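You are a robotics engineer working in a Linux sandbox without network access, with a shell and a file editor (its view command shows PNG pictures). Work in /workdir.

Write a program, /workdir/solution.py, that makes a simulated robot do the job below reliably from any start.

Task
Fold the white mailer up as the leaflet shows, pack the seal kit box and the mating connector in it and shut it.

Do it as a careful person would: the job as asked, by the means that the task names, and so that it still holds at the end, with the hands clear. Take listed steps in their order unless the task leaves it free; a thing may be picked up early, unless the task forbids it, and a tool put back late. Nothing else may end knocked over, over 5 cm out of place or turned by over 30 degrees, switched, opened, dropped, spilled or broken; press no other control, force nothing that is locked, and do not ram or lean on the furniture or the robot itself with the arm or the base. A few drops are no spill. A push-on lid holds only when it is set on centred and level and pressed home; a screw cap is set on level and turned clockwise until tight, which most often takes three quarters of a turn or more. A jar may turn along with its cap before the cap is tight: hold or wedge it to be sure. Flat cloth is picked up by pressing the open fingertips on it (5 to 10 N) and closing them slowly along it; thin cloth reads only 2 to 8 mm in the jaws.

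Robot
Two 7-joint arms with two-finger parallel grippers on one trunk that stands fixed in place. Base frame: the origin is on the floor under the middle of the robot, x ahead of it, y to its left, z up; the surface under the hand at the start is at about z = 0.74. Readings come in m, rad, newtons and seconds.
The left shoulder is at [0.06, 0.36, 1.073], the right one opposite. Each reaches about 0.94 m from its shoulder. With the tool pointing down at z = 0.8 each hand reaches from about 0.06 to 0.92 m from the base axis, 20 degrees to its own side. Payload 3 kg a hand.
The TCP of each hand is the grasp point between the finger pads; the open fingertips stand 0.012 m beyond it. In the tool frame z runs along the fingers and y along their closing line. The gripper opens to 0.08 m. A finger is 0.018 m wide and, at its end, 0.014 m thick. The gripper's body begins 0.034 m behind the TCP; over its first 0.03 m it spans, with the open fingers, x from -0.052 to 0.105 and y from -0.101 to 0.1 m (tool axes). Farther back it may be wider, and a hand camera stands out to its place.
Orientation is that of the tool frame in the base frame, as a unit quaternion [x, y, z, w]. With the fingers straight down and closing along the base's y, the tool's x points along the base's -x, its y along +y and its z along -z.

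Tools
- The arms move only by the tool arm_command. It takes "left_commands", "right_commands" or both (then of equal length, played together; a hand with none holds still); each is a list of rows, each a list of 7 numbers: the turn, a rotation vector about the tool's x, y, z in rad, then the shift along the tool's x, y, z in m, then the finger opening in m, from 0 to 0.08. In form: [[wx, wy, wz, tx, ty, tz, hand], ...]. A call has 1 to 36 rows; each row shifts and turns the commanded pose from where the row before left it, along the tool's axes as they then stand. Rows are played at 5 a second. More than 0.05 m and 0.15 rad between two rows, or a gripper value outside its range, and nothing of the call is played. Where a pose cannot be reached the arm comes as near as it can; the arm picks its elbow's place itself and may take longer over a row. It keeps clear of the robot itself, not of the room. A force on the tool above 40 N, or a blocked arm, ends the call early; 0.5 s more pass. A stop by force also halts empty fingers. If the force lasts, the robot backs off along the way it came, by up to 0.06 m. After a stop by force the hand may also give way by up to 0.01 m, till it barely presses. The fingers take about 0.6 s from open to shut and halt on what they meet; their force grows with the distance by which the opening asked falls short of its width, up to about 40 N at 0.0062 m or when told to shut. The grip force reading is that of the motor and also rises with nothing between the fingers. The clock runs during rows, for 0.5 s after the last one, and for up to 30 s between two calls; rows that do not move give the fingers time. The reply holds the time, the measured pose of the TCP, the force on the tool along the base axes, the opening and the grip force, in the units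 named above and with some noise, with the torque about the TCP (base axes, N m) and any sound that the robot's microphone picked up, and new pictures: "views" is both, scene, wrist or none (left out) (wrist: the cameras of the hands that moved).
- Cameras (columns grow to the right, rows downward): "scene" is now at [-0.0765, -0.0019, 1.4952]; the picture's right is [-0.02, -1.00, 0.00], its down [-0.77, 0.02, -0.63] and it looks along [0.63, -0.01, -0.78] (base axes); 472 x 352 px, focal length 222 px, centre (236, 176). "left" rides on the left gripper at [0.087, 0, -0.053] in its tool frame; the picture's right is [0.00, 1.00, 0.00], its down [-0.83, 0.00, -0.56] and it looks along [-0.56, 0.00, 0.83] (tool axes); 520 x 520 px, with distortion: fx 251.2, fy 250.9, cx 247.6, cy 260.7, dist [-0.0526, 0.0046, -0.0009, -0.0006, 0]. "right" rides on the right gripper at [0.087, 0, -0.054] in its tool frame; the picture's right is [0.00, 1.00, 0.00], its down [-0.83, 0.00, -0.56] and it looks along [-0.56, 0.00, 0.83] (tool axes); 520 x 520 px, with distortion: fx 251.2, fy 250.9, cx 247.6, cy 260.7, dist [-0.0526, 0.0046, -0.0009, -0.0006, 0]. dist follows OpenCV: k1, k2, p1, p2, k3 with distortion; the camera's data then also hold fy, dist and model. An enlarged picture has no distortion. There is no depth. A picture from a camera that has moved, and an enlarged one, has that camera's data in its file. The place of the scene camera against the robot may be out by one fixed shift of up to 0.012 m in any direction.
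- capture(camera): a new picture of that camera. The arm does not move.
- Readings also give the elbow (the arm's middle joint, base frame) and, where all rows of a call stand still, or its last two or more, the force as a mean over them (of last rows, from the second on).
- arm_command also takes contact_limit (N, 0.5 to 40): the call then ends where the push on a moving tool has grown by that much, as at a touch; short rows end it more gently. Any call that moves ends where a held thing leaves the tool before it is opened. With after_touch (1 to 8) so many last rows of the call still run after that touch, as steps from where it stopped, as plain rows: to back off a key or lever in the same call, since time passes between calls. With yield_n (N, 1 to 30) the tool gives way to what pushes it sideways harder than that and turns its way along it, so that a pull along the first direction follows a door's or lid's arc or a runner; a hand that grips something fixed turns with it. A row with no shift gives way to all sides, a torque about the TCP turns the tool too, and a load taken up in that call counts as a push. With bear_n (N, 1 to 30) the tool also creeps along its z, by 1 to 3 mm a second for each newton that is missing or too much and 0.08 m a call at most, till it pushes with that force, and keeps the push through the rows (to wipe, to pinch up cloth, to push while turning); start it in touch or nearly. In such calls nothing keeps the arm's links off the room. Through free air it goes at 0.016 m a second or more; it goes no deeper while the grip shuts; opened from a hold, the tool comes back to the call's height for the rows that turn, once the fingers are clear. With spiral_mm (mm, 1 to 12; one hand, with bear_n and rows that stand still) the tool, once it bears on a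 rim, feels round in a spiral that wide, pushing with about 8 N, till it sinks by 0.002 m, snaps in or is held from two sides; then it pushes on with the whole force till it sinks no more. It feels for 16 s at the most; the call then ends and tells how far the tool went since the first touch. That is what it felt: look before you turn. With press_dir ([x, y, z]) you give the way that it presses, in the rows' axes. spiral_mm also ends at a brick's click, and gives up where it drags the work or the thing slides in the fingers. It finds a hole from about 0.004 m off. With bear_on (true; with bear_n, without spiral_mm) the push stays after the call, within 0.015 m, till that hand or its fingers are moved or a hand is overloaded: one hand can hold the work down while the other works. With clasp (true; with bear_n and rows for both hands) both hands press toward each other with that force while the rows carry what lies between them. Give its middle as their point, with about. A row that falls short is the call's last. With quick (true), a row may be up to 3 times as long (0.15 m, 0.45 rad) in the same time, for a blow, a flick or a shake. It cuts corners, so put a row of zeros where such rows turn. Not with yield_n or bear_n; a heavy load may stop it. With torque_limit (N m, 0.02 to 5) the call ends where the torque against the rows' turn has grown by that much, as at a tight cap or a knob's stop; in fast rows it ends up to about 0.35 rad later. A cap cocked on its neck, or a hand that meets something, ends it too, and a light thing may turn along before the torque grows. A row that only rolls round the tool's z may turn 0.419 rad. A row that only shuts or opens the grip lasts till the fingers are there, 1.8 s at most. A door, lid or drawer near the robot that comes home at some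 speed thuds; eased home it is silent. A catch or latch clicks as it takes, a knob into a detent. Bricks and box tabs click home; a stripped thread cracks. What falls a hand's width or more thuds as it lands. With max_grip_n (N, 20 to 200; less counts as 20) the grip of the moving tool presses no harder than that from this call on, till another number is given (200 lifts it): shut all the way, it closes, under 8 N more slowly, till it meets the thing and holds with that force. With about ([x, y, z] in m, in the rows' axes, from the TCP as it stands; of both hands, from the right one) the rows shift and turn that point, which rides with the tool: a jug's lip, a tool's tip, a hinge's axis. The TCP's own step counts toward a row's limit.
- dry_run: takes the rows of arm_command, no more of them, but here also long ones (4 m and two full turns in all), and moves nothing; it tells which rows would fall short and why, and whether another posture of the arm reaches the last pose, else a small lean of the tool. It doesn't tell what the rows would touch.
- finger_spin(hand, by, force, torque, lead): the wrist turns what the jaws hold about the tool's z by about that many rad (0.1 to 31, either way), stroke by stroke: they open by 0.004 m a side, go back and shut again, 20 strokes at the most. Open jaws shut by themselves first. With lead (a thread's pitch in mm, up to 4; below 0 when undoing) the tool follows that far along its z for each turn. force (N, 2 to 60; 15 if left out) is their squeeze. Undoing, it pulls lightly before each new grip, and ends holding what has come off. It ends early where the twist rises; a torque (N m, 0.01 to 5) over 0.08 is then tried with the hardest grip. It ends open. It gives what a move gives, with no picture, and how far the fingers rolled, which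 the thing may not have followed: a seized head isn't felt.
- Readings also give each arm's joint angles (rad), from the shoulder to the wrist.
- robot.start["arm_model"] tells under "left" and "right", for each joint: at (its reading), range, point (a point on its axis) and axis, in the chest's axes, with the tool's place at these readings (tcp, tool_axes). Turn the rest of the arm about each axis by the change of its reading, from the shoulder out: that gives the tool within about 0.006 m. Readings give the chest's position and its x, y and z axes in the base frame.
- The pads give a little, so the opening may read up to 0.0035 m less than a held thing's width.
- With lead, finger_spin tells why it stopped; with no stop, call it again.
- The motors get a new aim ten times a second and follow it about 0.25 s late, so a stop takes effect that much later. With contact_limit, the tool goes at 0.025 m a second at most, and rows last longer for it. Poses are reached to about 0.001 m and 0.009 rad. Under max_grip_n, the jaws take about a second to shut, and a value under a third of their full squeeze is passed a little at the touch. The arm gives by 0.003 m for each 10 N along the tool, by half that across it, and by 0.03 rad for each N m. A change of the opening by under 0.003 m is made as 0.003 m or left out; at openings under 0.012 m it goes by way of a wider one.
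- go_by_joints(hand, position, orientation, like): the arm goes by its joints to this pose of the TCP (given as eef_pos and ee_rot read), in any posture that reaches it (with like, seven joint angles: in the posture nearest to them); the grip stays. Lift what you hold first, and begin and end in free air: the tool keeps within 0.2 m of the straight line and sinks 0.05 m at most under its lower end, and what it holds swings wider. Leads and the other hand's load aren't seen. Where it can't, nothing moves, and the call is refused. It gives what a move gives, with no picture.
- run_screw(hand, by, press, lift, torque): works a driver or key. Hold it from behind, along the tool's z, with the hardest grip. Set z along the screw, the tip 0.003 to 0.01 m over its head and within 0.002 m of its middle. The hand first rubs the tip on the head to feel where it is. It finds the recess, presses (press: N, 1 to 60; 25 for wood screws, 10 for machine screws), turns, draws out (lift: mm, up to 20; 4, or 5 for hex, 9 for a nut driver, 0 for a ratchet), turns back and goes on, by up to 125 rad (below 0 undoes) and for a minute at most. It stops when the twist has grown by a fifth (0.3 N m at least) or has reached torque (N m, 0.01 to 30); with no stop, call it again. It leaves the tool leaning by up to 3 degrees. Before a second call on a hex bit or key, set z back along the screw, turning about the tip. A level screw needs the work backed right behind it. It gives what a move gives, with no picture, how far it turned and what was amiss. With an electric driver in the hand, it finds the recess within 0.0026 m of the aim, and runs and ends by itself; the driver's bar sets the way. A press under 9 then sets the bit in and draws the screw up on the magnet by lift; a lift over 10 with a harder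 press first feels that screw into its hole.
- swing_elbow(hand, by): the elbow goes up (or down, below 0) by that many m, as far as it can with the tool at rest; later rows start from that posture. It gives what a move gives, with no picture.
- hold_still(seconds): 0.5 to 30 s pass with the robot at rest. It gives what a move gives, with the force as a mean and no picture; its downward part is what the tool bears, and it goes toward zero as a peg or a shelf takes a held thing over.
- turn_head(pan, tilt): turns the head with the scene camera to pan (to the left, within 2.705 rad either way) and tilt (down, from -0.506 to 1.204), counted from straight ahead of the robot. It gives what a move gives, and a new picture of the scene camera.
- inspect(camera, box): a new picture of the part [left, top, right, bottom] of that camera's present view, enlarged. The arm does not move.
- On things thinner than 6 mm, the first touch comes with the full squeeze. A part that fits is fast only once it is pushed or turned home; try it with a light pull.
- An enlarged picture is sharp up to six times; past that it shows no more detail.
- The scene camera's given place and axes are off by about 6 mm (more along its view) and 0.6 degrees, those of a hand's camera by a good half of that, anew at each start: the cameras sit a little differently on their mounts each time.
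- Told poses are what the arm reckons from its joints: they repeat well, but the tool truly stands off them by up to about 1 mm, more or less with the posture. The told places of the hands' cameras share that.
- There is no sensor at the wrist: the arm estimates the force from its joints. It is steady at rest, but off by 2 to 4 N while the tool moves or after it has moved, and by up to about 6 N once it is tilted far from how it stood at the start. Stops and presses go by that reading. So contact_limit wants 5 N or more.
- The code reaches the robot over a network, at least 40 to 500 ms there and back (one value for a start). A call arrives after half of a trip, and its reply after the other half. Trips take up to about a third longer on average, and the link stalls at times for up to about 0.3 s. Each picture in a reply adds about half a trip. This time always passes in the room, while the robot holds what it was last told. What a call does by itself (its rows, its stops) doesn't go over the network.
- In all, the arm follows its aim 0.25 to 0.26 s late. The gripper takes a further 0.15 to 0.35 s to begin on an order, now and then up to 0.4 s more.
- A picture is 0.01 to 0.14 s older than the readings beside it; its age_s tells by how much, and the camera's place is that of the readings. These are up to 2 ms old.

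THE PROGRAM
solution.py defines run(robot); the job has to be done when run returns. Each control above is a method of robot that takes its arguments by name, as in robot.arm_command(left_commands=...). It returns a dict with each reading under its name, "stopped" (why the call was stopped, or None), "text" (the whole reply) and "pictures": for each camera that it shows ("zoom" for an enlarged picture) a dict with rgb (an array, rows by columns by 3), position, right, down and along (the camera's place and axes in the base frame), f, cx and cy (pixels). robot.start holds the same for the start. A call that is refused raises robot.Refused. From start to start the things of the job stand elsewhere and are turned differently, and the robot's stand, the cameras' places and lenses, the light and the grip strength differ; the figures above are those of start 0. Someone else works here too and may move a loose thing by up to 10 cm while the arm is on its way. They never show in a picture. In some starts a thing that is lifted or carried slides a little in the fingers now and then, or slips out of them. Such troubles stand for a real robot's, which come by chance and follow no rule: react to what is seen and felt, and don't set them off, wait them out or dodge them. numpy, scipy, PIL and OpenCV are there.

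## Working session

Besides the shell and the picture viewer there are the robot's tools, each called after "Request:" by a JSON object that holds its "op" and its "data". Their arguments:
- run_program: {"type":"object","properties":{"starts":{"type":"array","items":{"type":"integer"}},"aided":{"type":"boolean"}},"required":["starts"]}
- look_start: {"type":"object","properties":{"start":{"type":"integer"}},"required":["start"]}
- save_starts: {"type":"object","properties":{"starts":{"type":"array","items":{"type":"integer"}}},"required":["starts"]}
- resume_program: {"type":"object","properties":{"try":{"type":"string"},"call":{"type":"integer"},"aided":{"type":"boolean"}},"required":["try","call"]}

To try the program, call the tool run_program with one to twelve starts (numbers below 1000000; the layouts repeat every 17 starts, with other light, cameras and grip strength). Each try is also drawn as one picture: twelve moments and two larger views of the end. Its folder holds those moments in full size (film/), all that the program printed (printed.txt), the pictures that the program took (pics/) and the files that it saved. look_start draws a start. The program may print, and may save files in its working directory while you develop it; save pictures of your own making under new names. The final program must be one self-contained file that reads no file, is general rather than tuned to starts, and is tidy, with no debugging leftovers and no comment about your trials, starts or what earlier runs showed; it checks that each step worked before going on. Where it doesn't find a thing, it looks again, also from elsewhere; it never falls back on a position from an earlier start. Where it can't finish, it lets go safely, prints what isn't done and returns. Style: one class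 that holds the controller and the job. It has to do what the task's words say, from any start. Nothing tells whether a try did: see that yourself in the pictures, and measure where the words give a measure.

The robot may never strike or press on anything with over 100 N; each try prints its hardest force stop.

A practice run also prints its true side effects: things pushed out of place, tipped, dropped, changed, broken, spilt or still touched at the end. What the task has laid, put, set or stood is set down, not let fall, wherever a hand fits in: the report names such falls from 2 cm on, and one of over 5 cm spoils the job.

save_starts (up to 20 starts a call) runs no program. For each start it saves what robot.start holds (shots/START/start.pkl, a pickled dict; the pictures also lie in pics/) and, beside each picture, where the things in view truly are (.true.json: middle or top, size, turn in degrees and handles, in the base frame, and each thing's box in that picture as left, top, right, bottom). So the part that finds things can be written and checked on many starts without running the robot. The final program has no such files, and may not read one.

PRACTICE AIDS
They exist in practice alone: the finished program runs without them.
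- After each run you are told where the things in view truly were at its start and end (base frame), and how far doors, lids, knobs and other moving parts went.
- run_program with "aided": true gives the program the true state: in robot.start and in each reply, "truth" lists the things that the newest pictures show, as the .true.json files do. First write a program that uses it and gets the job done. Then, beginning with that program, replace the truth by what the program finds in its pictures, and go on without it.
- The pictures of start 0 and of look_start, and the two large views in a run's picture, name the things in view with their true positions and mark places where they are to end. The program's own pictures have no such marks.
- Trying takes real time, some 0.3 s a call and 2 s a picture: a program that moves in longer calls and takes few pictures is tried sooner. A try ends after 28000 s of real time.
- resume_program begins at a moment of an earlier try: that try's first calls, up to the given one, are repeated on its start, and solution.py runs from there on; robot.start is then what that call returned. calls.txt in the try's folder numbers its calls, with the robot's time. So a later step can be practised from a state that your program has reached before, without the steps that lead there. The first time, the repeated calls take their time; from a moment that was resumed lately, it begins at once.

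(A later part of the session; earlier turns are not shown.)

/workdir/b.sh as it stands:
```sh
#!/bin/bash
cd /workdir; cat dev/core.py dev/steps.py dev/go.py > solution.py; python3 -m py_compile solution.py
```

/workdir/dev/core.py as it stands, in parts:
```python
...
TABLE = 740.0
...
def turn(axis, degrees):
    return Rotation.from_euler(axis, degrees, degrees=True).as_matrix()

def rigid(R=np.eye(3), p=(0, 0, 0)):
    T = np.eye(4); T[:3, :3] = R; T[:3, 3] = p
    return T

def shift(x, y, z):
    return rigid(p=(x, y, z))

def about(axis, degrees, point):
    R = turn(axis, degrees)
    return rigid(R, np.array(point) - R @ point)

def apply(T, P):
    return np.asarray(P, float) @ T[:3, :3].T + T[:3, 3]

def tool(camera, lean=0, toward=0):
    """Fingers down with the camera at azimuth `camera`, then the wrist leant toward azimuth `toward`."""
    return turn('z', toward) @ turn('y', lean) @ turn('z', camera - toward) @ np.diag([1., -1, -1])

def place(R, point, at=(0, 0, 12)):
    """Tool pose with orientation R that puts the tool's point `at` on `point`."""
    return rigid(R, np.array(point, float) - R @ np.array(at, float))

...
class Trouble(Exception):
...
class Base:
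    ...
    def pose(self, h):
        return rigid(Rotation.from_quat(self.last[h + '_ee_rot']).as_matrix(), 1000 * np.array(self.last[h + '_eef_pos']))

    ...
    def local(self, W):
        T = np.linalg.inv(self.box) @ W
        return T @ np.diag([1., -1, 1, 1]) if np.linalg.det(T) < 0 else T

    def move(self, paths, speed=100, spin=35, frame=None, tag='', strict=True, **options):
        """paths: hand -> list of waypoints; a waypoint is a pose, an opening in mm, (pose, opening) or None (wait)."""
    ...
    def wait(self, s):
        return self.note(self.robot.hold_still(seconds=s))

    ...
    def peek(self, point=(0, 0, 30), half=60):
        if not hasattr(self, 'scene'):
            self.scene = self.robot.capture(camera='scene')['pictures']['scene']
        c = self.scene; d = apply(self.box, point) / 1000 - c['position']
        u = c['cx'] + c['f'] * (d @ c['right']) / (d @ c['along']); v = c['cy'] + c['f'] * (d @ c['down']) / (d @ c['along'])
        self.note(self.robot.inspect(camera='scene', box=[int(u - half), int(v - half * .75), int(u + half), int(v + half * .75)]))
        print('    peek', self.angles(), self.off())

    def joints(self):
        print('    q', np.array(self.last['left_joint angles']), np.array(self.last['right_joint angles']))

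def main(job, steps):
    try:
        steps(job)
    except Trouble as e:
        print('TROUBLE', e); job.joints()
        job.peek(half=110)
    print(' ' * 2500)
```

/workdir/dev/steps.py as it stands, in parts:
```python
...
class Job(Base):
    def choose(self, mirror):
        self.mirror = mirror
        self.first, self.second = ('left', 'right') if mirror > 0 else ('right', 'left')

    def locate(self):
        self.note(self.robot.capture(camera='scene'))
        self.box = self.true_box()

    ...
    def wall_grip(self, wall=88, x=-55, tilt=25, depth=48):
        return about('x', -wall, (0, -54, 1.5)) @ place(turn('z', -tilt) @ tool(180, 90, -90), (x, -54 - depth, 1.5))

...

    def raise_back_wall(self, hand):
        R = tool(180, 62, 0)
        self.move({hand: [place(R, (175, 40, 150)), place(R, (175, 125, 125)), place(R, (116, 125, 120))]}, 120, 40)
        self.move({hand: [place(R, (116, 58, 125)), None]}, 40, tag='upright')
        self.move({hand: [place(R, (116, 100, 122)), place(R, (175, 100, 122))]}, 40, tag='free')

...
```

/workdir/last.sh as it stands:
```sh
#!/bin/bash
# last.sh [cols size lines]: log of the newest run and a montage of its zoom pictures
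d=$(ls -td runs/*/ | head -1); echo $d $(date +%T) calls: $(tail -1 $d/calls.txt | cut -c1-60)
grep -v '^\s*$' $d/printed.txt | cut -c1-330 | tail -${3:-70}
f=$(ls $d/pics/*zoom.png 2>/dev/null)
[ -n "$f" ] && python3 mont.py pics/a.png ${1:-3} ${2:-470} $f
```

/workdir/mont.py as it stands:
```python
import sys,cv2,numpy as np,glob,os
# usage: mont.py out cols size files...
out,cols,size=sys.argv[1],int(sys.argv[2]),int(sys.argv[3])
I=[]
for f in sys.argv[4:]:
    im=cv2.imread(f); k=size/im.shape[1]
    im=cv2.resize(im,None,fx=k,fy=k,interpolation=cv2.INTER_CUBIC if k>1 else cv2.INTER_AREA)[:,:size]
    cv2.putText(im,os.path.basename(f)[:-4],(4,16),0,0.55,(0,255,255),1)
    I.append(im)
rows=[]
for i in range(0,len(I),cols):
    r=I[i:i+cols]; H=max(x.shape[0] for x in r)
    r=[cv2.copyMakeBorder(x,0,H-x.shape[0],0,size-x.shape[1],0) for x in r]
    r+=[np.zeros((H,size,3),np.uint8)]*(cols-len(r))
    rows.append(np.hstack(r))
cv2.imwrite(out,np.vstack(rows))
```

View /workdir/pics/a.png

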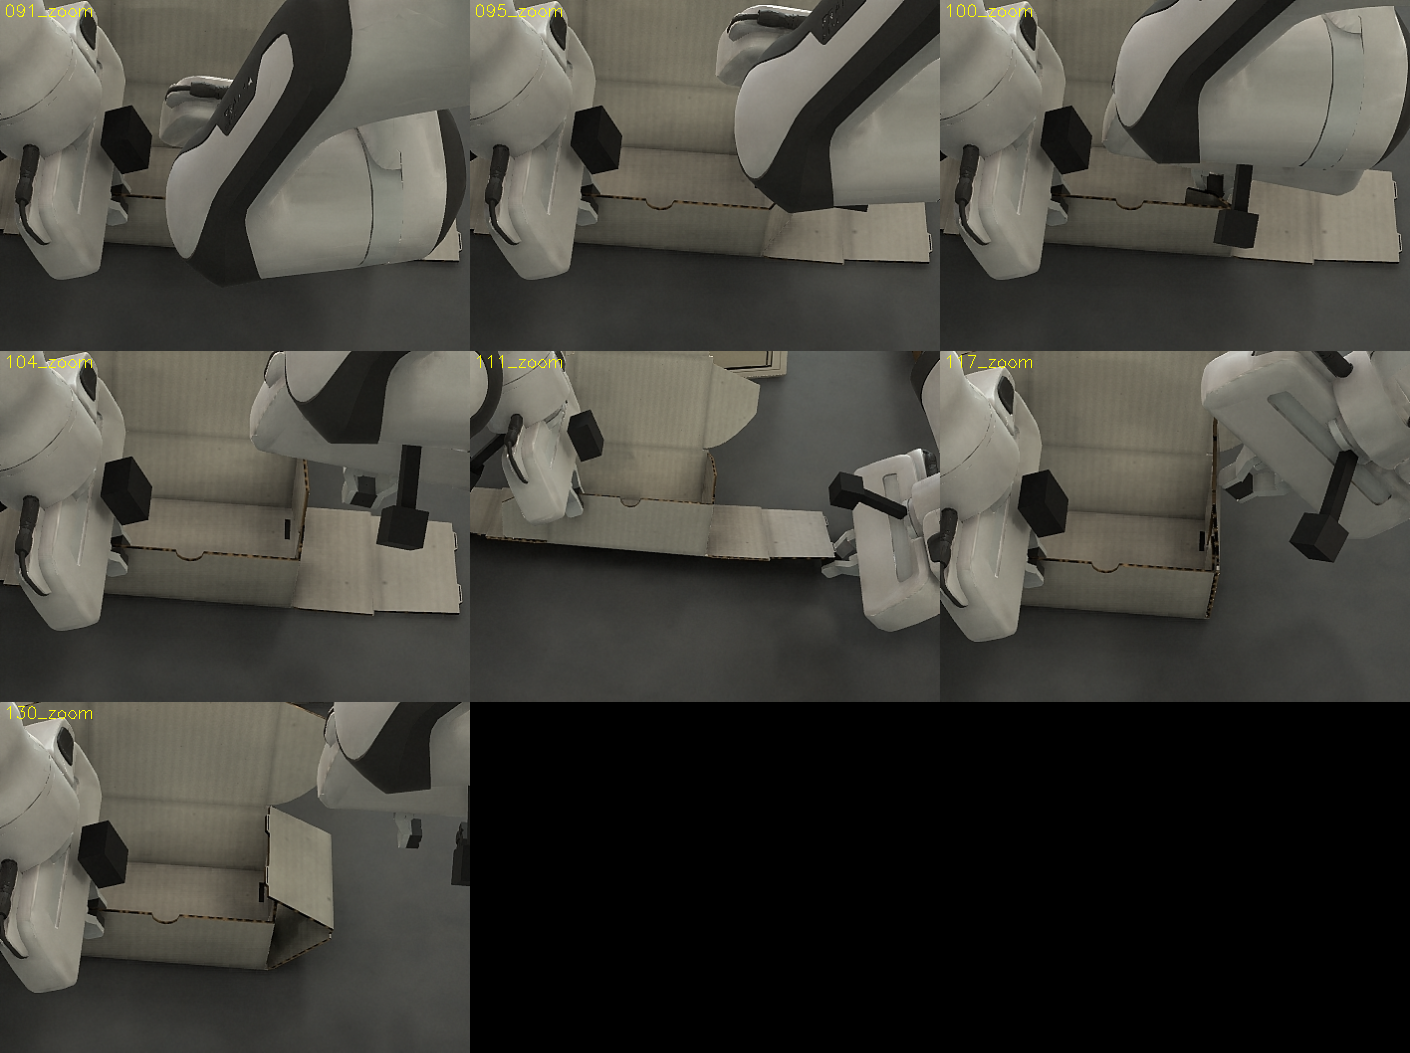

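```bash
cd /workdir && cat > dev/go.py <<'E'
def jaws(inner, outer):
    d = np.subtract(inner, outer); middle = np.add(inner, outer) / 2
    return place(tool(-90, np.degrees(np.arctan2(d[1], -d[0])), 0), (middle[0], 0, middle[1])), float(np.hypot(*d))
def steps(j):
    j.choose(1); j.locate()
    j.box = rigid(turn('z', -90), (520, 20, TABLE))
    A, B = j.first, j.second
    j.gap[A] = 0; j.gap[B] = 16
    print(j.local(j.pose(B))[:3, 3])
    j.move({B: [jaws((77, 30), (90, 30)), None, None]}, 30, tag='13'); j.peek((70, 0, 60), 30)
    j.move({A: [j.wall_grip(90), 30, None, None, shift(0, 0, 50) @ j.wall_grip(90)]}, 60, tag='let go'); j.peek((70, 0, 60), 30)
    M = j.box @ np.diag([-1., 1, 1, 1])
    R = tool(180, 62, 0)
    j.move({A: [(place(R, (175, 20, 150)), 0), place(R, (175, 125, 125)), place(R, (116, 125, 120))]}, 120, 40, frame=M)
    for y in (80, 68, 58):
        j.move({A: [place(R, (116, y, 125)), None]}, 40, frame=M, tag='upright'); j.peek((70, 0, 60), 30)
    for z in (27, 24, 21):
        j.move({B: [jaws((77, z), (90, z)), None, None]}, 30, tag='down'); j.peek((70, 0, 60), 30)
    j.move({B: [(jaws((80, 24), (90, 24))[0], 0), None, None, None]}, 30, tag='pinch'); j.peek((70, 0, 60), 30)
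    j.move({B: [30, None, None, None]}, tag='open')
    j.move({B: [shift(0, 0, 60) @ jaws((80, 27), (90, 27))[0]], A: [None]}, tag='free')
    j.move({A: [place(R, (116, 100, 122)), place(R, (175, 100, 122))]}, 40, frame=M, tag='free')
    j.move({B: [shift(120, 0, 80) @ jaws((80, 27), (90, 27))[0]]}, tag='free')
    j.peek((70, 0, 60), 45)
def run(robot): main(Job(robot), steps)
E
./b.sh
```

```text
(no output)
```

Request:
{"op": "resume_program", "data": {"try": "032_start12", "call": 94, "aided": true}}

```text
start 12: the program ran to its end; ended at 331 s after 8 calls; force stops 0; side effects: spares box right side is still touched; spares box right inner is still touched; picture: runs/033_start12/film.png
truly, at the start (base frame, m): white mailer middle [0.43, -0.058, 0.741], turned -157.0 degrees; seal kit box middle [0.468, 0.414, 0.749], turned -141.0 degrees; white mailer inside top [0.432, -0.062, 0.743], turned -157.0 degrees; mating connector middle [0.389, -0.343, 0.75], turned 89.0 degrees; white mailer left lid wing middle [0.591, -0.176, 0.741], turned to 0.0 degrees (shut 90.0, open 0.0); white mailer tuck flap middle [0.53, -0.29, 0.741], turned to -0.0 degrees (shut 90.0, open 0.0); white mailer lid middle [0.498, -0.216, 0.741], turned to -0.0 degrees (shut 90.0, open 0.0); white mailer left front ear middle [0.497, 0.063, 0.741], turned to -0.0 degrees (shut 90.0, open 0.0); white mailer left back ear middle [0.564, -0.094, 0.741], turned to 0.0 degrees (shut 90.0, open 0.0); white mailer left inner wall middle [0.607, 0.018, 0.741], turned to 0.0 degrees (shut 90.0, open 0.0); white mailer back wall middle [0.465, -0.138, 0.741], turned to -0.0 degrees (shut 90.0, open 0.0); white mailer left wall top middle [0.575, 0.004,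 0.741], turned to 0.0 degrees (shut 90.0, open 0.0); white mailer right lid wing middle [0.406, -0.256, 0.741], turned to 0.0 degrees (shut 90.0, open 0.0); white mailer left outer wall middle [0.542, -0.011, 0.741], turned to -0.0 degrees (shut 90.0, open 0.0); white mailer front wall middle [0.396, 0.021, 0.741], turned to 0.0 degrees (shut 90.0, open 0.0); white mailer right back ear middle [0.364, -0.18, 0.741], turned to 0.0 degrees (shut 90.0, open 0.0)
truly, at the end (base frame, m): white mailer middle [0.52, 0.017, 0.741], turned -90.0 degrees; seal kit box middle [0.468, 0.414, 0.749], turned -141.0 degrees; white mailer inside top [0.524, 0.017, 0.743], turned -90.0 degrees; mating connector middle [0.389, -0.343, 0.75], turned 89.0 degrees; white mailer right inner wall middle [0.52, -0.058, 0.78], turned to 116.4 degrees (shut 90.0, open 0.0); white mailer right outer wall middle [0.52, -0.071, 0.774], turned to 89.8 degrees (shut 90.0, open 0.0); white mailer right wall top middle [0.52, -0.069, 0.809], turned to 49.0 degrees (shut 90.0, open 0.0); white mailer right front ear middle [0.486, -0.068, 0.776], turned to 89.5 degrees (shut 90.0, open 0.0); white mailer right back ear middle [0.559, -0.068, 0.778], turned to 89.4 degrees (shut 90.0, open 0.0); white mailer front wall middle [0.462, 0.017, 0.773], turned to 82.1 degrees (shut 90.0, open 0.0); white mailer back wall middle [0.582, 0.017, 0.773], turned to 75.4 degrees (shut 90.0, open 0.0); white mailer left lid wing middle [0.603, 0.118, 0.855], turned to 0.2 degrees (shut 90.0, open 0.0); white mailer right lid wing middle [0.603, -0.084, 0.855], turned to 1.4 degrees (shut 90.0, open 0.0); white mailer lid middle [0.603, 0.017, 0.855], turned to 0.5 degrees (shut 90.0, open 0.0); white mailer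 left back ear middle [0.582, 0.126, 0.771], turned to -1.2 degrees (shut 90.0, open 0.0); white mailer left inner wall middle [0.52, 0.209, 0.742], turned to 0.2 degrees (shut 90.0, open 0.0)
truly, parts that move: white mailer left lid wing turns from 90 (shut) to 0 (open) degrees: 0 at the start, 0 to 0.2 on the way, 0.2 at the end; white mailer tuck flap turns from 90 (shut) to 0 (open) degrees: -0 at the start, -0 to 1.3 on the way, 1.3 at the end; white mailer lid turns from 90 (shut) to 0 (open) degrees: -0 at the start, -0 to 1.5 on the way, 0.5 at the end; white mailer left front ear turns from 90 (shut) to 0 (open) degrees: -0 at the start, -1.1 to -0 on the way, -1.1 at the end; white mailer left back ear turns from 90 (shut) to 0 (open) degrees: 0 at the start, -1.2 to 0 on the way, -1.2 at the end; white mailer left inner wall turns from 90 (shut) to 0 (open) degrees: 0 at the start, 0 to 0.2 on the way, 0.2 at the end; white mailer back wall turns from 90 (shut) to 0 (open) degrees: -0 at the start, -0 to 92.6 on the way, 75.4 at the end; white mailer left wall top turns from 90 (shut) to 0 (open) degrees: 0 at the start, -0.2 to 0 on the way, -0.2 at the end
```

```bash
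cd /workdir && ./last.sh 4 380
```

```text
runs/033_start12/ 17:32:05 calls: 102 330.4 s inspect
[77.9  0.3 43.6]
[321] 13 r: e=[-2.3  0.2  1.3] F=[-5 -1  9] g=19.2 | bw=73.3 fw=87.6 rbe=89.4 rfe=89.5 riw=116.8 row=89.8 off(1,0,-0)
    peek bw=73.4 fw=87.6 rbe=89.4 rfe=89.5 riw=116.8 row=89.8 off(1,0,-0)
[325] let go l: e=[-0.7 -0.1 -0.3] F=[ 1 -1  0] g=29.8 | bw=74.0 fw=82.4 rbe=89.4 rfe=89.5 riw=116.3 row=89.8 off(2,0,0)
    peek bw=74.1 fw=82.4 rbe=89.4 rfe=89.5 riw=116.3 row=89.8 off(2,0,0)
[330]  l: e=[ -45.1 -115.1   24.1] F=[2 0 0] g=0.0 | bw=75.3 fw=82.1 rbe=89.4 rfe=89.5 riw=116.4 row=89.8 off(3,0,0) left hand out of reach, approached as far as the arm can: row 21 (row 21: joint 5, 6 at its end (1 is at the shoulder); short by 0.006 m and 0.07 rad)
TROUBLE out of reach
    q [-0.95  1.15  1.04  1.93 -2.87 -0.57 -1.67] [ 1.02  0.57 -0.41  2.18  0.49  0.48  0.23]
    peek bw=75.3 fw=82.1 rbe=89.4 rfe=89.5 riw=116.4 row=89.8 off(3,0,0)
```

```bash
cd /workdir && python3 - <<'E'
s=open('dev/go.py').read()
s=s.replace("R = tool(180, 62, 0)","R = tool(0, 55, 0)")
s=s.replace("j.move({B: [jaws((77, 30), (90, 30)), None, None]}, 30, tag='13'); j.peek((70, 0, 60), 30)","j.move({B: [jaws((62, 32), (90, 32)), None, None]}, 30, tag='28')")
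s=s.replace("    for z in (27, 24, 21):\n        j.move({B: [jaws((77, z), (90, z)), None, None]}, 30, tag='down'); j.peek((70, 0, 60), 30)\n",
"    for x, z in ((68, 31), (73, 30), (77, 28)):\n        j.move({B: [jaws((x, z), (90, z)), None, None]}, 30, tag='down'); j.peek((70, 0, 60), 30)\n")
s=s.replace("(jaws((80, 24), (90, 24))[0], 0)","(jaws((80, 28), (90, 28))[0], 0)")
s=s.replace("place(R, (116, 125, 120))","place(R, (118, 125, 120))").replace("place(R, (116, y, 125))","place(R, (118, y, 125))").replace("(80, 68, 58)","(80, 68)")
open('dev/go.py','w').write(s)
E
./b.sh
```

```text
(no output)
```

Request:
{"op": "resume_program", "data": {"try": "032_start12", "call": 94, "aided": true}}

```text
start 12: the program ran to its end; ended at 332 s after 8 calls; force stops 0; side effects: spares box right side is still touched; spares box right inner is still touched; spares box left dust is still touched; picture: runs/034_start12/film.png
truly, at the start (base frame, m): white mailer middle [0.43, -0.058, 0.741], turned -157.0 degrees; seal kit box middle [0.468, 0.414, 0.749], turned -141.0 degrees; white mailer inside top [0.432, -0.062, 0.743], turned -157.0 degrees; mating connector middle [0.389, -0.343, 0.75], turned 89.0 degrees; white mailer left lid wing middle [0.591, -0.176, 0.741], turned to 0.0 degrees (shut 90.0, open 0.0); white mailer tuck flap middle [0.53, -0.29, 0.741], turned to -0.0 degrees (shut 90.0, open 0.0); white mailer lid middle [0.498, -0.216, 0.741], turned to -0.0 degrees (shut 90.0, open 0.0); white mailer left front ear middle [0.497, 0.063, 0.741], turned to -0.0 degrees (shut 90.0, open 0.0); white mailer left back ear middle [0.564, -0.094, 0.741], turned to 0.0 degrees (shut 90.0, open 0.0); white mailer left inner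 wall middle [0.607, 0.018, 0.741], turned to 0.0 degrees (shut 90.0, open 0.0); white mailer back wall middle [0.465, -0.138, 0.741], turned to -0.0 degrees (shut 90.0, open 0.0); white mailer left wall top middle [0.575, 0.004, 0.741], turned to 0.0 degrees (shut 90.0, open 0.0); white mailer right lid wing middle [0.406, -0.256, 0.741], turned to 0.0 degrees (shut 90.0, open 0.0); white mailer left outer wall middle [0.542, -0.011, 0.741], turned to -0.0 degrees (shut 90.0, open 0.0); white mailer front wall middle [0.396, 0.021, 0.741], turned to 0.0 degrees (shut 90.0, open 0.0); white mailer right back ear middle [0.364, -0.18, 0.741], turned to 0.0 degrees (shut 90.0, open 0.0)
truly, at the end (base frame, m): white mailer middle [0.516, 0.019, 0.742], turned -87.0 degrees; seal kit box middle [0.468, 0.414, 0.749], turned -141.0 degrees; white mailer inside top [0.52, 0.019, 0.743], turned -87.0 degrees; mating connector middle [0.389, -0.343, 0.75], turned 89.0 degrees; white mailer right inner wall middle [0.519, -0.051, 0.783], turned to 110.2 degrees (shut 90.0, open 0.0); white mailer right outer wall middle [0.52, -0.069, 0.774], turned to 89.4 degrees (shut 90.0, open 0.0); white mailer right wall top middle [0.52, -0.067, 0.809], turned to 43.6 degrees (shut 90.0, open 0.0); white mailer left lid wing middle [0.586, 0.123, 0.857], turned to 11.3 degrees (shut 90.0, open 0.0); white mailer right front ear middle [0.485, -0.067, 0.776], turned to 89.4 degrees (shut 90.0, open 0.0); white mailer right back ear middle [0.559, -0.064, 0.778], turned to 89.3 degrees (shut 90.0, open 0.0); white mailer front wall middle [0.457, 0.016, 0.773], turned to 81.9 degrees (shut 90.0, open 0.0); white mailer back wall middle [0.578, 0.022, 0.773], turned to 74.5 degrees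 (shut 90.0, open 0.0); white mailer left back ear middle [0.573, 0.131, 0.771], turned to -1.2 degrees (shut 90.0, open 0.0); white mailer right lid wing middle [0.599, -0.078, 0.856], turned to 1.4 degrees (shut 90.0, open 0.0); white mailer lid middle [0.595, 0.023, 0.856], turned to 6.6 degrees (shut 90.0, open 0.0); white mailer tuck flap middle [0.607, 0.024, 0.936], turned to 1.3 degrees (shut 90.0, open 0.0)
truly, parts that move: white mailer left lid wing turns from 90 (shut) to 0 (open) degrees: 0 at the start, 0 to 11.4 on the way, 11.3 at the end; white mailer tuck flap turns from 90 (shut) to 0 (open) degrees: -0 at the start, -0 to 1.3 on the way, 1.3 at the end; white mailer lid turns from 90 (shut) to 0 (open) degrees: -0 at the start, -0 to 6.7 on the way, 6.6 at the end; white mailer left front ear turns from 90 (shut) to 0 (open) degrees: -0 at the start, -1.1 to -0 on the way, -1.1 at the end; white mailer left back ear turns from 90 (shut) to 0 (open) degrees: 0 at the start, -1.2 to 0 on the way, -1.2 at the end; white mailer left inner wall turns from 90 (shut) to 0 (open) degrees: 0 at the start, 0 to 0 on the way, 0 at the end; white mailer back wall turns from 90 (shut) to 0 (open) degrees: -0 at the start, -0 to 74.5 on the way, 74.5 at the end; white mailer left wall top turns from 90 (shut) to 0 (open) degrees: 0 at the start, -0.2 to 0 on the way, -0.2 at the end
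```

```bash
cd /workdir && ./last.sh 4 380
```

```text
runs/034_start12/ 17:42:49 calls: 102 331.9 s inspect
[77.9  0.3 43.6]
[322] 28 r: e=[-0.3  0.1 -0.4] F=[0 0 4] g=28.8 | bw=73.3 fw=87.8 rbe=89.2 rfe=89.4 riw=107.6 row=89.2 rwt=45.0 off(-0,0,0)
[325] let go l: e=[-1.1 -0.2 -0.1] F=[ 1 -1  0] g=29.8 | bw=73.7 fw=82.4 rbe=89.2 rfe=89.3 riw=107.9 row=89.2 rwt=45.0 off(0,0,0)
    peek bw=73.7 fw=82.4 rbe=89.2 rfe=89.3 riw=107.9 row=89.2 rwt=45.0 off(0,0,0)
[332] upright l: e=[-1.9  0.9 -0.6] F=[2 2 1] g=0.0 | bw=74.5 fw=81.9 llw=11.4 lid=6.7 rbe=89.3 rfe=89.4 riw=110.2 row=89.4 rwt=43.6 off(1,-4,3) stopped in row 7 (right hand): the held thing left the tool; the commanded pose is now the measured one
TROUBLE stopped in row 7 (right hand): the held thing left the tool; the commanded pose is now the measured one
    q [-1.12  1.44  1.26  2.18 -0.71  0.55 -1.16] [ 1.03  0.58 -0.41  2.17  0.49  0.49  0.23]
    peek bw=74.5 fw=81.9 llw=11.4 lid=6.6 rbe=89.3 rfe=89.4 riw=110.2 row=89.4 rwt=43.6 off(1,-4,3)
```

```bash
cd /workdir && python3 - <<'E'
s=open('dev/steps.py').read()
i=s.index("    def raise_back_wall")
s=s[:i]+'''    def tuck_grip(self, wall=90, bend=3, x=-30):
        chain = about('x', wall, (0, 54, 1.5)) @ about('x', bend, (0, 119, 1.5)) @ about('x', bend, (0, 223.7, 1.5))
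        return chain @ place(turn('z', 20) @ tool(180, 90, 90), (x, 248, 1.5))

    def take_tuck(self, hand, wall=76):
        self.move({hand: [(shift(0, 0, 60) @ self.tuck_grip(wall, 0), 80)]}, 200, 40)
        self.move({hand: [self.tuck_grip(wall, 0), 0, None, None, None]}, 60, tag='take')
        self.move({hand: [shift(0, 0, -1) @ self.tuck_grip(a, (a - wall) / 5) for a in np.linspace(wall, 90, 4)]}, 40, tag='upright')

    def side_wall(self, holder, hand):
        def pusher(fold, over=0, gap=0, lean=45, radius=112, roll=90, y=0):
            panel = about('y', -fold, (88.2, 0, 1.5)) @ about('y', -over, (155, 0, 1.5))
            reach = gap / 2 + 14.3
            corner = (9, 0, 12) if roll == 0 else (0, reach, 12) if roll == 90 else (9, reach, 12)
            return place(tool(180 + roll, lean, 0), apply(panel, (88.2 + radius, y, 0)), corner), gap
        def jaws(inner, outer):
            d = np.subtract(inner, outer); middle = np.add(inner, outer) / 2
            return place(tool(-90, np.degrees(np.arctan2(d[1], -d[0])), 0), (middle[0], -5, middle[1])), float(np.hypot(*d))
        held = shift(0, 0, -1) @ self.tuck_grip()
        under = pusher(8, lean=47, radius=120, roll=0, y=28)[0]
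        self.move({holder: [about('x', a, (0, -54, 0)) @ self.tuck_grip(84, 1) for a in (6, 12, 20)], hand: [(shift(35, 0, 60) @ under, 0), shift(35, 0, 5) @ under]}, 120, 40)
        self.move({hand: [shift(25, 0, 0) @ under, under]}, 40, tag='under'); self.peek((100, 0, 40), 60)
        self.move({holder: [about('x', 10, (0, -54, 0)) @ self.tuck_grip(86, 2), held], hand: [pusher(14, radius=118, roll=0, y=25), pusher(20, radius=116, roll=0, y=20)]}, 40, tag='down')
        self.move({hand: [pusher(30, roll=0, y=10), pusher(40, roll=0), pusher(50, roll=30)]}, 60, tag='raise')
        self.move({hand: [pusher(60, roll=60), pusher(72)]}, 60, tag='raise')
        self.move({hand: [pusher(82), pusher(90)]}, 40, tag='up')
        self.move({hand: [pusher(90, 10)]}, 40, tag='up'); self.peek((70, 0, 60), 45)
        if self.T['right outer wall']['now'] < 60: raise Trouble('side')
        self.move({hand: [pusher(90, 25, 20, 40), pusher(90, 40, 40, 35), pusher(90, 55, 56, 30)]}, 40, tag='over')
        for inner, outer in (((45, 82), (93, 54)), ((42, 68), (90.5, 40)), ((43, 50), (90.2, 32)), ((51.5, 33), (90, 28)), ((66, 28), (90, 27)), ((74, 27), (90, 27))):
            self.move({hand: [jaws(inner, outer)]}, 30, tag='roll', strict=False)
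        self.peek((70, 0, 60), 30)
        self.move({hand: [(jaws((80, 27), (90, 27))[0], 0), None, None, None, None]}, 30, tag='pinch', strict=False); self.peek((70, 0, 60), 30)
        self.move({hand: [30, None, None, None]}, tag='open', strict=False)
        self.move({hand: [shift(0, 0, 60) @ jaws((80, 27), (90, 27))[0]]}, tag='free', strict=False)
        self.move({hand: [shift(120, 0, 80) @ jaws((80, 27), (90, 27))[0]]}, tag='free')
        self.peek((70, 0, 60), 45)
'''
open('dev/steps.py','w').write(s)
E
cat > dev/go.py <<'E'
def steps(j):
    j.choose(1); j.locate()
    j.box = rigid(turn('z', -90), (520, 21, TABLE))
    A, B = j.first, j.second
    j.gap[A] = 0
    j.move({B: [shift(120, 0, 30) @ j.local(j.aim[B])]})
    j.move({A: [j.wall_grip(90), 40, None, None, shift(0, 0, 60) @ j.wall_grip(90), shift(0, 0, 260) @ j.wall_grip(90)]}, 120, tag='let go')
    j.take_tuck(A, 73); j.peek((0, 0, 100), 80); j.joints()
    j.side_wall(A, B)
def run(robot): main(Job(robot), steps)
E
./b.sh
```

```text
(no output)
```

Request:
{"op": "resume_program", "data": {"try": "032_start12", "call": 76, "aided": true}}

```text
start 12: the program ran to its end; ended at 337 s after 31 calls; force stops 5, the hardest at 51 N; side effects: spares box flap is still touched; picture: runs/035_start12/film.png
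truly, at the start (base frame, m): white mailer middle [0.43, -0.058, 0.741], turned -157.0 degrees; seal kit box middle [0.468, 0.414, 0.749], turned -141.0 degrees; white mailer inside top [0.432, -0.062, 0.743], turned -157.0 degrees; mating connector middle [0.389, -0.343, 0.75], turned 89.0 degrees; white mailer left lid wing middle [0.591, -0.176, 0.741], turned to 0.0 degrees (shut 90.0, open 0.0); white mailer tuck flap middle [0.53, -0.29, 0.741], turned to -0.0 degrees (shut 90.0, open 0.0); white mailer lid middle [0.498, -0.216, 0.741], turned to -0.0 degrees (shut 90.0, open 0.0); white mailer left front ear middle [0.497, 0.063, 0.741], turned to -0.0 degrees (shut 90.0, open 0.0); white mailer left back ear middle [0.564, -0.094, 0.741], turned to 0.0 degrees (shut 90.0, open 0.0); white mailer left inner wall middle [0.607, 0.018, 0.741], turned to 0.0 degrees (shut 90.0, open 0.0); white mailer back wall middle [0.465, -0.138, 0.741], turned to -0.0 degrees (shut 90.0, open 0.0); white mailer left wall top middle [0.575, 0.004, 0.741], turned to 0.0 degrees (shut 90.0, open 0.0); white mailer right lid wing middle [0.406, -0.256, 0.741], turned to 0.0 degrees (shut 90.0, open 0.0); white mailer left outer wall middle [0.542, -0.011, 0.741], turned to -0.0 degrees (shut 90.0, open 0.0); white mailer front wall middle [0.396, 0.021, 0.741], turned to 0.0 degrees (shut 90.0, open 0.0); white mailer right back ear middle [0.364, -0.18, 0.741], turned to 0.0 degrees (shut 90.0, open 0.0)
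truly, at the end (base frame, m): white mailer middle [0.499, 0.056, 0.756], turned -86.0 degrees; seal kit box middle [0.468, 0.414, 0.749], turned -141.0 degrees; white mailer inside top [0.503, 0.056, 0.757], turned -86.0 degrees; mating connector middle [0.389, -0.343, 0.75], turned 89.0 degrees; white mailer tuck flap middle [0.571, 0.031, 0.941], turned to 1.0 degrees (shut 90.0, open 0.0); white mailer lid middle [0.581, 0.045, 0.862], turned to 38.6 degrees (shut 90.0, open 0.0); white mailer left lid wing middle [0.574, 0.144, 0.878], turned to 0.2 degrees (shut 90.0, open 0.0); white mailer right inner wall middle [0.509, -0.073, 0.82], turned to 41.1 degrees (shut 90.0, open 0.0); white mailer right wall top middle [0.509, -0.082, 0.786], turned to 27.4 degrees (shut 90.0, open 0.0); white mailer right lid wing middle [0.585, -0.054, 0.845], turned to 9.7 degrees (shut 90.0, open 0.0); white mailer right outer wall middle [0.507, -0.056, 0.762], turned to 48.8 degrees (shut 90.0, open 0.0); white mailer back wall middle [0.57, 0.057, 0.783], turned to 58.9 degrees (shut 90.0, open 0.0); white mailer right front ear middle [0.469, -0.038, 0.777], turned to 84.4 degrees (shut 90.0, open 0.0); white mailer right back ear middle [0.556, -0.033, 0.78], turned to 82.3 degrees (shut 90.0, open 0.0); white mailer left back ear middle [0.562, 0.164, 0.799], turned to -1.2 degrees (shut 90.0, open 0.0); white mailer front wall middle [0.439, 0.047, 0.787], turned to 78.7 degrees (shut 90.0, open 0.0)
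truly, parts that move: white mailer left lid wing turns from 90 (shut) to 0 (open) degrees: 0 at the start, 0 to 0.2 on the way, 0.2 at the end; white mailer tuck flap turns from 90 (shut) to 0 (open) degrees: -0 at the start, -7.7 to 6.3 on the way, 1 at the end; white mailer lid turns from 90 (shut) to 0 (open) degrees: -0 at the start, -0 to 57.8 on the way, 38.6 at the end; white mailer left front ear turns from 90 (shut) to 0 (open) degrees: -0 at the start, -1.1 to -0 on the way, -1.1 at the end; white mailer left back ear turns from 90 (shut) to 0 (open) degrees: 0 at the start, -1.2 to 0 on the way, -1.2 at the end; white mailer left inner wall turns from 90 (shut) to 0 (open) degrees: 0 at the start, 0 to 0.2 on the way, 0.2 at the end; white mailer back wall turns from 90 (shut) to 0 (open) degrees: -0 at the start, -0 to 90.5 on the way, 58.9 at the end; white mailer left wall top turns from 90 (shut) to 0 (open) degrees: 0 at the start, -0.2 to 0 on the way, -0.2 at the end
```

```bash
cd /workdir && ./last.sh 3 400
```

```text
runs/035_start12/ 17:49:46 calls: 107 336.6 s inspect
[291] let go l: e=[ 0.8 -0.8  0.3] F=[2 0 0] g=39.8 | bw=72.3 fw=80.6 rbe=82.4 rfe=84.5 off(-1,0,0)
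[297] take l: e=[ 1.  -0.6 -0.1] F=[ 0 -1  1] g=2.8 | bw=72.8 fw=80.5 rbe=82.4 rfe=84.5 off(-1,-1,0)
[299] upright l: e=[1.  0.2 0.7] F=[1 1 2] g=2.8 | bw=90.3 fw=80.4 lid=2.7 rbe=82.4 rfe=84.5 tf=3.5 off(-0,-0,0)
    peek bw=90.5 fw=80.4 lid=2.7 rbe=82.4 rfe=84.5 tf=3.3 off(-0,-0,0)
    q [-0.79  0.76  1.31  2.2  -0.85  0.61 -0.56] [ 0.47  0.06 -0.18  2.56  0.38  0.5  -0.05]
[306] under r: e=[ 0.4 -0.2  0.5] F=[3 0 0] g=0.0 | bw=84.8 fw=80.1 rbe=82.3 rfe=84.4 row=2.4 off(-5,-4,0) z=20 tilt=19
    peek bw=84.8 fw=80.0 rbe=82.3 rfe=84.4 row=2.4 off(-5,-4,0) z=20 tilt=19
[309] down l: e=[ 0.4 -0.4  1. ] F=[ 1 -2  3] g=2.8 r: e=[-0.9  0.  -0.2] F=[ 0  0 -1] g=0.0 | bw=88.3 fw=80.0 lid=2.5 rbe=82.3 rfe=84.4 riw=7.7 row=15.7 rwt=8.5 tf=5.1 off(-2,-7,0)
[312] raise r: e=[-0.2 -0.2 -0.3] F=[0 1 0] g=0.0 | bw=86.8 fw=80.0 lid=2.6 rbe=82.4 rfe=84.4 riw=6.3 row=43.7 rwt=7.1 tf=6.1 off(-2,-11,-0)
[314] raise r: e=[-0.5  0.3  0.4] F=[ 0  1 -3] g=0.0 | bw=86.4 fw=80.0 lid=2.9 rbe=86.2 rfe=84.4 riw=5.4 row=66.5 rwt=6.1 tf=6.3 off(-2,-12,0)
[316] up r: e=[-0.9  0.  -0.2] F=[-1  1  0] g=0.0 | bw=86.6 fw=79.6 lid=2.9 rbe=88.8 rfe=88.2 riw=5.2 row=85.0 rwt=5.9 tf=6.2 off(-2,-11,0)
[317] up r: e=[-0.6  0.2  0.6] F=[-1  1  0] g=0.0 | bw=86.7 fw=79.6 lid=2.9 rbe=89.4 rfe=89.3 riw=5.0 row=89.1 rwt=5.7 tf=6.2 off(-2,-11,0)
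    peek bw=86.7 fw=79.6 lid=2.9 rbe=89.4 rfe=89.3 riw=5.0 row=89.1 tf=6.2 off(-2,-11,0)
[319] over r: e=[5.8 4.4 9.8] F=[12 -1 14] g=56.2 | bw=70.1 fw=79.6 lid=27.5 rbe=91.6 rfe=90.9 riw=14.2 rlw=6.7 row=90.5 off(-10,-13,1) z=2 tilt=2
[321] roll r: e=[4.4 3.  4.2] F=[12  0  7] g=56.2 | bw=53.2 fw=79.5 lid=49.5 rbe=95.3 rfe=99.1 riw=13.5 rlw=25.4 row=91.9 tf=-5.4 off(-30,-19,2) z=12 tilt=8
[322] roll r: e=[ 4.   3.6 10.3] F=[11 -3 21] g=56.6 | bw=49.2 fw=79.4 lid=56.7 rbe=92.3 rfe=89.0 riw=25.6 rlw=27.3 row=88.1 tf=-7.7 off(-34,-20,3) z=16 tilt=10
[324] roll r: e=[ 5.8  7.2 21.9] F=[ 1 -1  6] g=50.8 | bw=49.6 fw=79.4 lid=57.8 rbe=84.1 rfe=87.6 riw=64.3 rlw=25.6 row=82.5 tf=-7.6 off(-39,-19,4) z=18 tilt=11 stopped in row 3 (right hand): the force on the tool passed its limit at 41 N (the readings are from after the stop); the commanded pose is now the measured one
[325] roll r: e=[ 3.   6.7 34.6] F=[ 2 -1  2] g=38.8 | bw=51.0 fw=79.4 lid=51.3 rbe=82.5 rfe=86.9 riw=67.5 rlw=9.7 row=79.9 tf=-4.1 off(-38,-21,5) z=16 tilt=10 stopped in row 4 (right hand): the force on the tool passed its limit at 48 N (the readings are from after the stop); the commanded pose is now the measured one
[326] roll r: e=[-8.5  6.1 40.6] F=[ 0 -2  2] g=23.8 | bw=54.4 fw=79.4 lid=45.3 rbe=83.0 rfe=86.5 riw=66.7 rlw=9.7 row=78.5 off(-36,-22,4) z=14 tilt=9 stopped in row 5 (right hand): the force on the tool passed its limit at 51 N (the readings are from after the stop); the commanded pose is now the measured one
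[328] roll r: e=[-11.4   7.9  42. ] F=[ 1 -1  1] g=15.8 | bw=57.3 fw=79.3 lid=41.1 rbe=80.5 rfe=85.2 riw=66.1 rlw=9.7 row=73.8 off(-35,-21,4) z=14 tilt=9 stopped in row 5 (right hand): the force on the tool passed its limit at 48 N (the readings are from after the stop); the commanded pose is now the measured one
    peek bw=57.3 fw=79.3 lid=41.1 rbe=80.4 rfe=85.2 riw=66.2 rlw=9.7 row=73.7 rwt=43.4 off(-35,-21,4) z=14 tilt=9
[330] pinch r: e=[-6.7  9.4 40.9] F=[ 2 -1  3] g=9.8 | bw=59.2 fw=78.9 lid=38.8 rbe=81.0 rfe=85.5 riw=57.1 rlw=9.7 row=75.2 rwt=53.1 off(-37,-19,4) z=14 tilt=9 stopped in row 5 (right hand): the force on the tool passed its limit at 45 N (the readings are from after the stop); the commanded pose is now the measured one
    peek bw=59.3 fw=78.9 lid=38.9 rbe=80.0 rfe=84.6 riw=59.1 rlw=9.7 row=71.6 rwt=50.6 off(-37,-19,4) z=14 tilt=10
[333] open r: e=[0.1 0.1 1.6] F=[ 2 -2  4] g=29.8 | bw=59.4 fw=78.7 lid=38.9 rbe=85.8 rfe=87.8 riw=54.1 rlw=9.7 row=83.6 rwt=51.3 off(-37,-18,4) z=14 tilt=10
[334] free r: e=[-1.  -0.2 -2.1] F=[ 0 -1  0] g=30.0 | bw=58.8 fw=78.7 lid=38.4 rbe=82.3 rfe=84.6 riw=50.2 rlw=9.7 row=72.2 rwt=33.5 off(-36,-21,4) z=14 tilt=9
[336] free r: e=[-1.2 -0.8 -2. ] F=[-1  0 -2] g=30.0 | bw=58.9 fw=78.7 lid=38.6 rbe=82.3 rfe=84.4 riw=41.1 rlw=9.7 row=48.8 rwt=27.4 off(-35,-21,4) z=14 tilt=9
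    peek bw=58.9 fw=78.7 lid=38.6 rbe=82.3 rfe=84.4 riw=41.1 rlw=9.7 row=48.8 rwt=27.4 off(-35,-21,4) z=14 tilt=9
```

```bash
cd /workdir && cat > dev/go.py <<'E'
def pusher(fold, over=0, gap=0, lean=45, radius=112, roll=90, y=0):
    panel = about('y', -fold, (88.2, 0, 1.5)) @ about('y', -over, (155, 0, 1.5))
    reach = gap / 2 + 14.3
    corner = (9, 0, 12) if roll == 0 else (0, reach, 12) if roll == 90 else (9, reach, 12)
    return place(tool(180 + roll, lean, 0), apply(panel, (88.2 + radius, y, 0)), corner), gap
def jaws(inner, outer):
    d = np.subtract(inner, outer); middle = np.add(inner, outer) / 2
    return place(tool(-90, np.degrees(np.arctan2(d[1], -d[0])), 0), (middle[0], -5, middle[1])), float(np.hypot(*d))
def steps(j):
    j.choose(1); j.locate()
    j.box = rigid(turn('z', -90), (520, 20, TABLE))
    A, B = j.first, j.second
    j.gap[A] = 0; j.gap[B] = 0
    j.move({B: [pusher(70), pusher(55), pusher(40), shift(30, 0, 40) @ pusher(40)[0]]}, 60, tag='leave')
    R = tool(-90, 62, 0)
    j.move({B: [place(R, (200, 40, 150)), place(R, (200, 125, 130)), place(R, (118, 125, 125))]}, 120, 40)
    j.move({B: [place(R, (118, 50, 125)), None]}, 40, tag='upright'); j.wait(20)
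    j.move({B: [place(R, (118, 100, 122)), place(R, (200, 100, 122))]}, 40, tag='free'); j.peek((70, 0, 60), 45)
    j.move({B: [shift(30, 0, 30) @ pusher(40)[0], pusher(40), pusher(60), pusher(72), pusher(82), pusher(90), pusher(90, 10, y=-5)]}, 60, tag='up')
    hand = B
    j.move({hand: [pusher(90, 25, 20, 40, y=-5), pusher(90, 40, 40, 35, y=-5), pusher(90, 55, 56, 30, y=-5)]}, 40, tag='over')
    for inner, outer in (((45, 82), (93, 54)), ((42, 68), (90.5, 40)), ((43, 50), (90.2, 32)), ((51.5, 33), (90, 28)), ((66, 28), (90, 27)), ((74, 27), (90, 27))):
        j.move({hand: [jaws(inner, outer)]}, 30, tag='roll', strict=False)
    j.peek((70, 0, 60), 30)
    j.move({hand: [(jaws((80, 27), (90, 27))[0], 0), None, None, None, None]}, 30, tag='pinch', strict=False); j.peek((70, 0, 60), 30)
    j.move({hand: [30, None, None, None]}, tag='open', strict=False)
    j.move({hand: [shift(0, 0, 60) @ jaws((80, 27), (90, 27))[0]]}, tag='free', strict=False)
    j.move({hand: [shift(120, 0, 80) @ jaws((80, 27), (90, 27))[0]]}, tag='free')
    j.peek((70, 0, 60), 45)
def run(robot): main(Job(robot), steps)
E
./b.sh
```

```text
(no output)
```

Request:
{"op": "resume_program", "data": {"try": "032_start12", "call": 86, "aided": true}}

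```text
start 12: the program ran to its end; ended at 369 s after 23 calls; force stops 0; side effects: spares box front is still touched; picture: runs/036_start12/film.png
truly, at the start (base frame, m): white mailer middle [0.43, -0.058, 0.741], turned -157.0 degrees; seal kit box middle [0.468, 0.414, 0.749], turned -141.0 degrees; white mailer inside top [0.432, -0.062, 0.743], turned -157.0 degrees; mating connector middle [0.389, -0.343, 0.75], turned 89.0 degrees; white mailer left lid wing middle [0.591, -0.176, 0.741], turned to 0.0 degrees (shut 90.0, open 0.0); white mailer tuck flap middle [0.53, -0.29, 0.741], turned to -0.0 degrees (shut 90.0, open 0.0); white mailer lid middle [0.498, -0.216, 0.741], turned to -0.0 degrees (shut 90.0, open 0.0); white mailer left front ear middle [0.497, 0.063, 0.741], turned to -0.0 degrees (shut 90.0, open 0.0); white mailer left back ear middle [0.564, -0.094, 0.741], turned to 0.0 degrees (shut 90.0, open 0.0); white mailer left inner wall middle [0.607, 0.018, 0.741], turned to 0.0 degrees (shut 90.0, open 0.0); white mailer back wall middle [0.465, -0.138, 0.741], turned to -0.0 degrees (shut 90.0, open 0.0); white mailer left wall top middle [0.575, 0.004, 0.741], turned to 0.0 degrees (shut 90.0, open 0.0); white mailer right lid wing middle [0.406, -0.256, 0.741], turned to 0.0 degrees (shut 90.0, open 0.0); white mailer left outer wall middle [0.542, -0.011, 0.741], turned to -0.0 degrees (shut 90.0, open 0.0); white mailer front wall middle [0.396, 0.021, 0.741], turned to 0.0 degrees (shut 90.0, open 0.0); white mailer right back ear middle [0.364, -0.18, 0.741], turned to 0.0 degrees (shut 90.0, open 0.0)
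truly, at the end (base frame, m): white mailer middle [0.52, 0.02, 0.742], turned -90.0 degrees; seal kit box middle [0.468, 0.414, 0.749], turned -141.0 degrees; white mailer inside top [0.524, 0.02, 0.743], turned -90.0 degrees; mating connector middle [0.389, -0.343, 0.75], turned 89.0 degrees; white mailer left front ear middle [0.464, 0.129, 0.773], turned to -1.1 degrees (shut 90.0, open 0.0); white mailer front wall middle [0.465, 0.02, 0.774], turned to 88.0 degrees (shut 90.0, open 0.0); white mailer right wall top middle [0.52, -0.119, 0.787], turned to 34.5 degrees (shut 90.0, open 0.0); white mailer left outer wall middle [0.52, 0.141, 0.742], turned to 0.5 degrees (shut 90.0, open 0.0); white mailer right inner wall middle [0.52, -0.095, 0.81], turned to 65.7 degrees (shut 90.0, open 0.0); white mailer left back ear middle [0.581, 0.129, 0.772], turned to -1.2 degrees (shut 90.0, open 0.0); white mailer right lid wing middle [0.597, -0.081, 0.857], turned to 1.4 degrees (shut 90.0, open 0.0); white mailer right outer wall middle [0.52, -0.093, 0.763], turned to 40.1 degrees (shut 90.0, open 0.0); white mailer back wall middle [0.581, 0.02, 0.773], turned to 78.3 degrees (shut 90.0, open 0.0); white mailer right front ear middle [0.489, -0.067, 0.774], turned to 84.5 degrees (shut 90.0, open 0.0); white mailer right back ear middle [0.557, -0.068, 0.777], turned to 82.4 degrees (shut 90.0, open 0.0); white mailer left lid wing middle [0.597, 0.121, 0.857], turned to 0.2 degrees (shut 90.0, open 0.0)
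truly, parts that move: white mailer left lid wing turns from 90 (shut) to 0 (open) degrees: 0 at the start, 0 to 0.2 on the way, 0.2 at the end; white mailer tuck flap turns from 90 (shut) to 0 (open) degrees: -0 at the start, -0 to 1.3 on the way, 1.3 at the end; white mailer lid turns from 90 (shut) to 0 (open) degrees: -0 at the start, -0 to 1.5 on the way, 0.6 at the end; white mailer left front ear turns from 90 (shut) to 0 (open) degrees: -0 at the start, -1.1 to -0 on the way, -1.1 at the end; white mailer left back ear turns from 90 (shut) to 0 (open) degrees: 0 at the start, -1.2 to 0 on the way, -1.2 at the end; white mailer left inner wall turns from 90 (shut) to 0 (open) degrees: 0 at the start, 0 to 0.2 on the way, 0.2 at the end; white mailer back wall turns from 90 (shut) to 0 (open) degrees: -0 at the start, -0 to 92.6 on the way, 78.3 at the end; white mailer left wall top turns from 90 (shut) to 0 (open) degrees: 0 at the start, -0.2 to 0 on the way, -0.2 at the end
```

```bash
cd /workdir && ./last.sh 4 360
```

```text
runs/036_start12/ 17:58:02 calls: 109 368.9 s inspect
[314] leave r: e=[-0.5  0.6  0.7] F=[-1  0  0] g=0.0 | bw=72.8 fw=87.9 rfe=84.5 row=40.3 off(0,0,0)
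[320] upright r: e=[1.7 1.8 1.6] F=[3 3 2] g=0.0 | bw=89.2 fw=90.4 rbe=84.0 rlw=2.9 row=38.5 off(1,-3,-2) z=2 tilt=2
[345] free r: e=[ 0.1 -0.2 -0.5] F=[-2  1  0] g=0.0 | bw=79.6 fw=88.0 rfe=84.5 off(0,0,0)
    peek bw=79.6 fw=88.0 rfe=84.5 off(0,0,0)
[351] up r: e=[ 0.6 -0.6  0.1] F=[1 1 0] g=0.0 | fw=88.2 rbe=89.6 rfe=89.6 riw=3.8 row=90.1 rwt=4.7 off(-0,-0,0)
[353] over r: e=[ 0.  -0.3  1. ] F=[0 2 2] g=56.3 | bw=77.4 fw=88.1 rbe=91.0 rfe=89.7 riw=13.8 row=90.2 rwt=40.1 off(0,0,0)
[354] roll r: e=[ 1.2 -0.6 -0.2] F=[2 1 0] g=56.0 | bw=77.5 fw=88.1 rbe=94.5 rfe=90.1 riw=12.1 row=90.4 rwt=61.1 off(-1,0,0)
[356] roll r: e=[ 0.6 -0.9  0.7] F=[1 1 2] g=56.2 | bw=77.6 fw=88.1 rbe=95.5 rfe=90.0 riw=26.1 row=90.4 rwt=66.5 off(-1,0,0)
[357] roll r: e=[-0.3 -1.1  0.8] F=[0 0 1] g=50.2 | bw=77.9 fw=88.0 rbe=96.3 rfe=89.6 riw=47.2 row=90.1 rwt=70.3 off(0,0,0)
[358] roll r: e=[ 0.6 -0.2  0.7] F=[-1 -2  3] g=36.7 | bw=77.9 fw=88.0 rbe=93.7 rfe=89.6 riw=77.7 row=90.1 rwt=65.5 off(0,0,0)
[360] roll r: e=[ 0.3 -0.8  0.8] F=[-1  0  3] g=23.8 | bw=78.1 fw=88.1 rbe=89.2 rfe=89.4 riw=98.4 row=89.0 rwt=61.7 off(0,0,0)
[361] roll r: e=[-0.1 -0.7  1. ] F=[-2 -2  3] g=17.2 | bw=78.5 fw=88.1 rbe=89.4 rfe=89.5 riw=112.0 row=89.6 rwt=56.6 off(0,0,0)
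    peek bw=78.6 fw=88.1 rbe=89.4 rfe=89.5 riw=111.9 row=89.6 rwt=56.6 off(0,0,0)
[363] pinch r: e=[-0.  -0.5  0.2] F=[-2 -2  2] g=8.8 | bw=79.0 fw=88.0 rbe=90.0 rfe=89.9 riw=121.3 row=90.4 rwt=58.2 off(0,0,0)
    peek bw=79.1 fw=88.0 rbe=90.0 rfe=89.9 riw=121.3 row=90.4 rwt=58.2 off(0,0,0)
[365] open r: e=[-0.2 -0.5  0.3] F=[-1 -1  1] g=29.9 | bw=79.4 fw=88.1 rbe=89.4 rfe=89.5 riw=114.0 row=89.7 rwt=51.1 off(0,0,0)
[367] free r: e=[ 0.3 -0.7 -0.3] F=[ 0  0 -1] g=29.8 | bw=78.9 fw=88.1 rbe=82.5 rfe=84.9 riw=66.4 row=51.2 rwt=35.9 off(-0,0,0)
[369] free r: e=[ 0.1 -0.3  0.7] F=[-1 -1 -2] g=29.8 | bw=78.3 fw=88.0 rbe=82.4 rfe=84.5 riw=65.7 row=40.1 rwt=34.5 off(0,0,0)
    peek bw=78.3 fw=88.0 rbe=82.4 rfe=84.5 riw=65.7 row=40.1 rwt=34.5 off(0,0,0)
```

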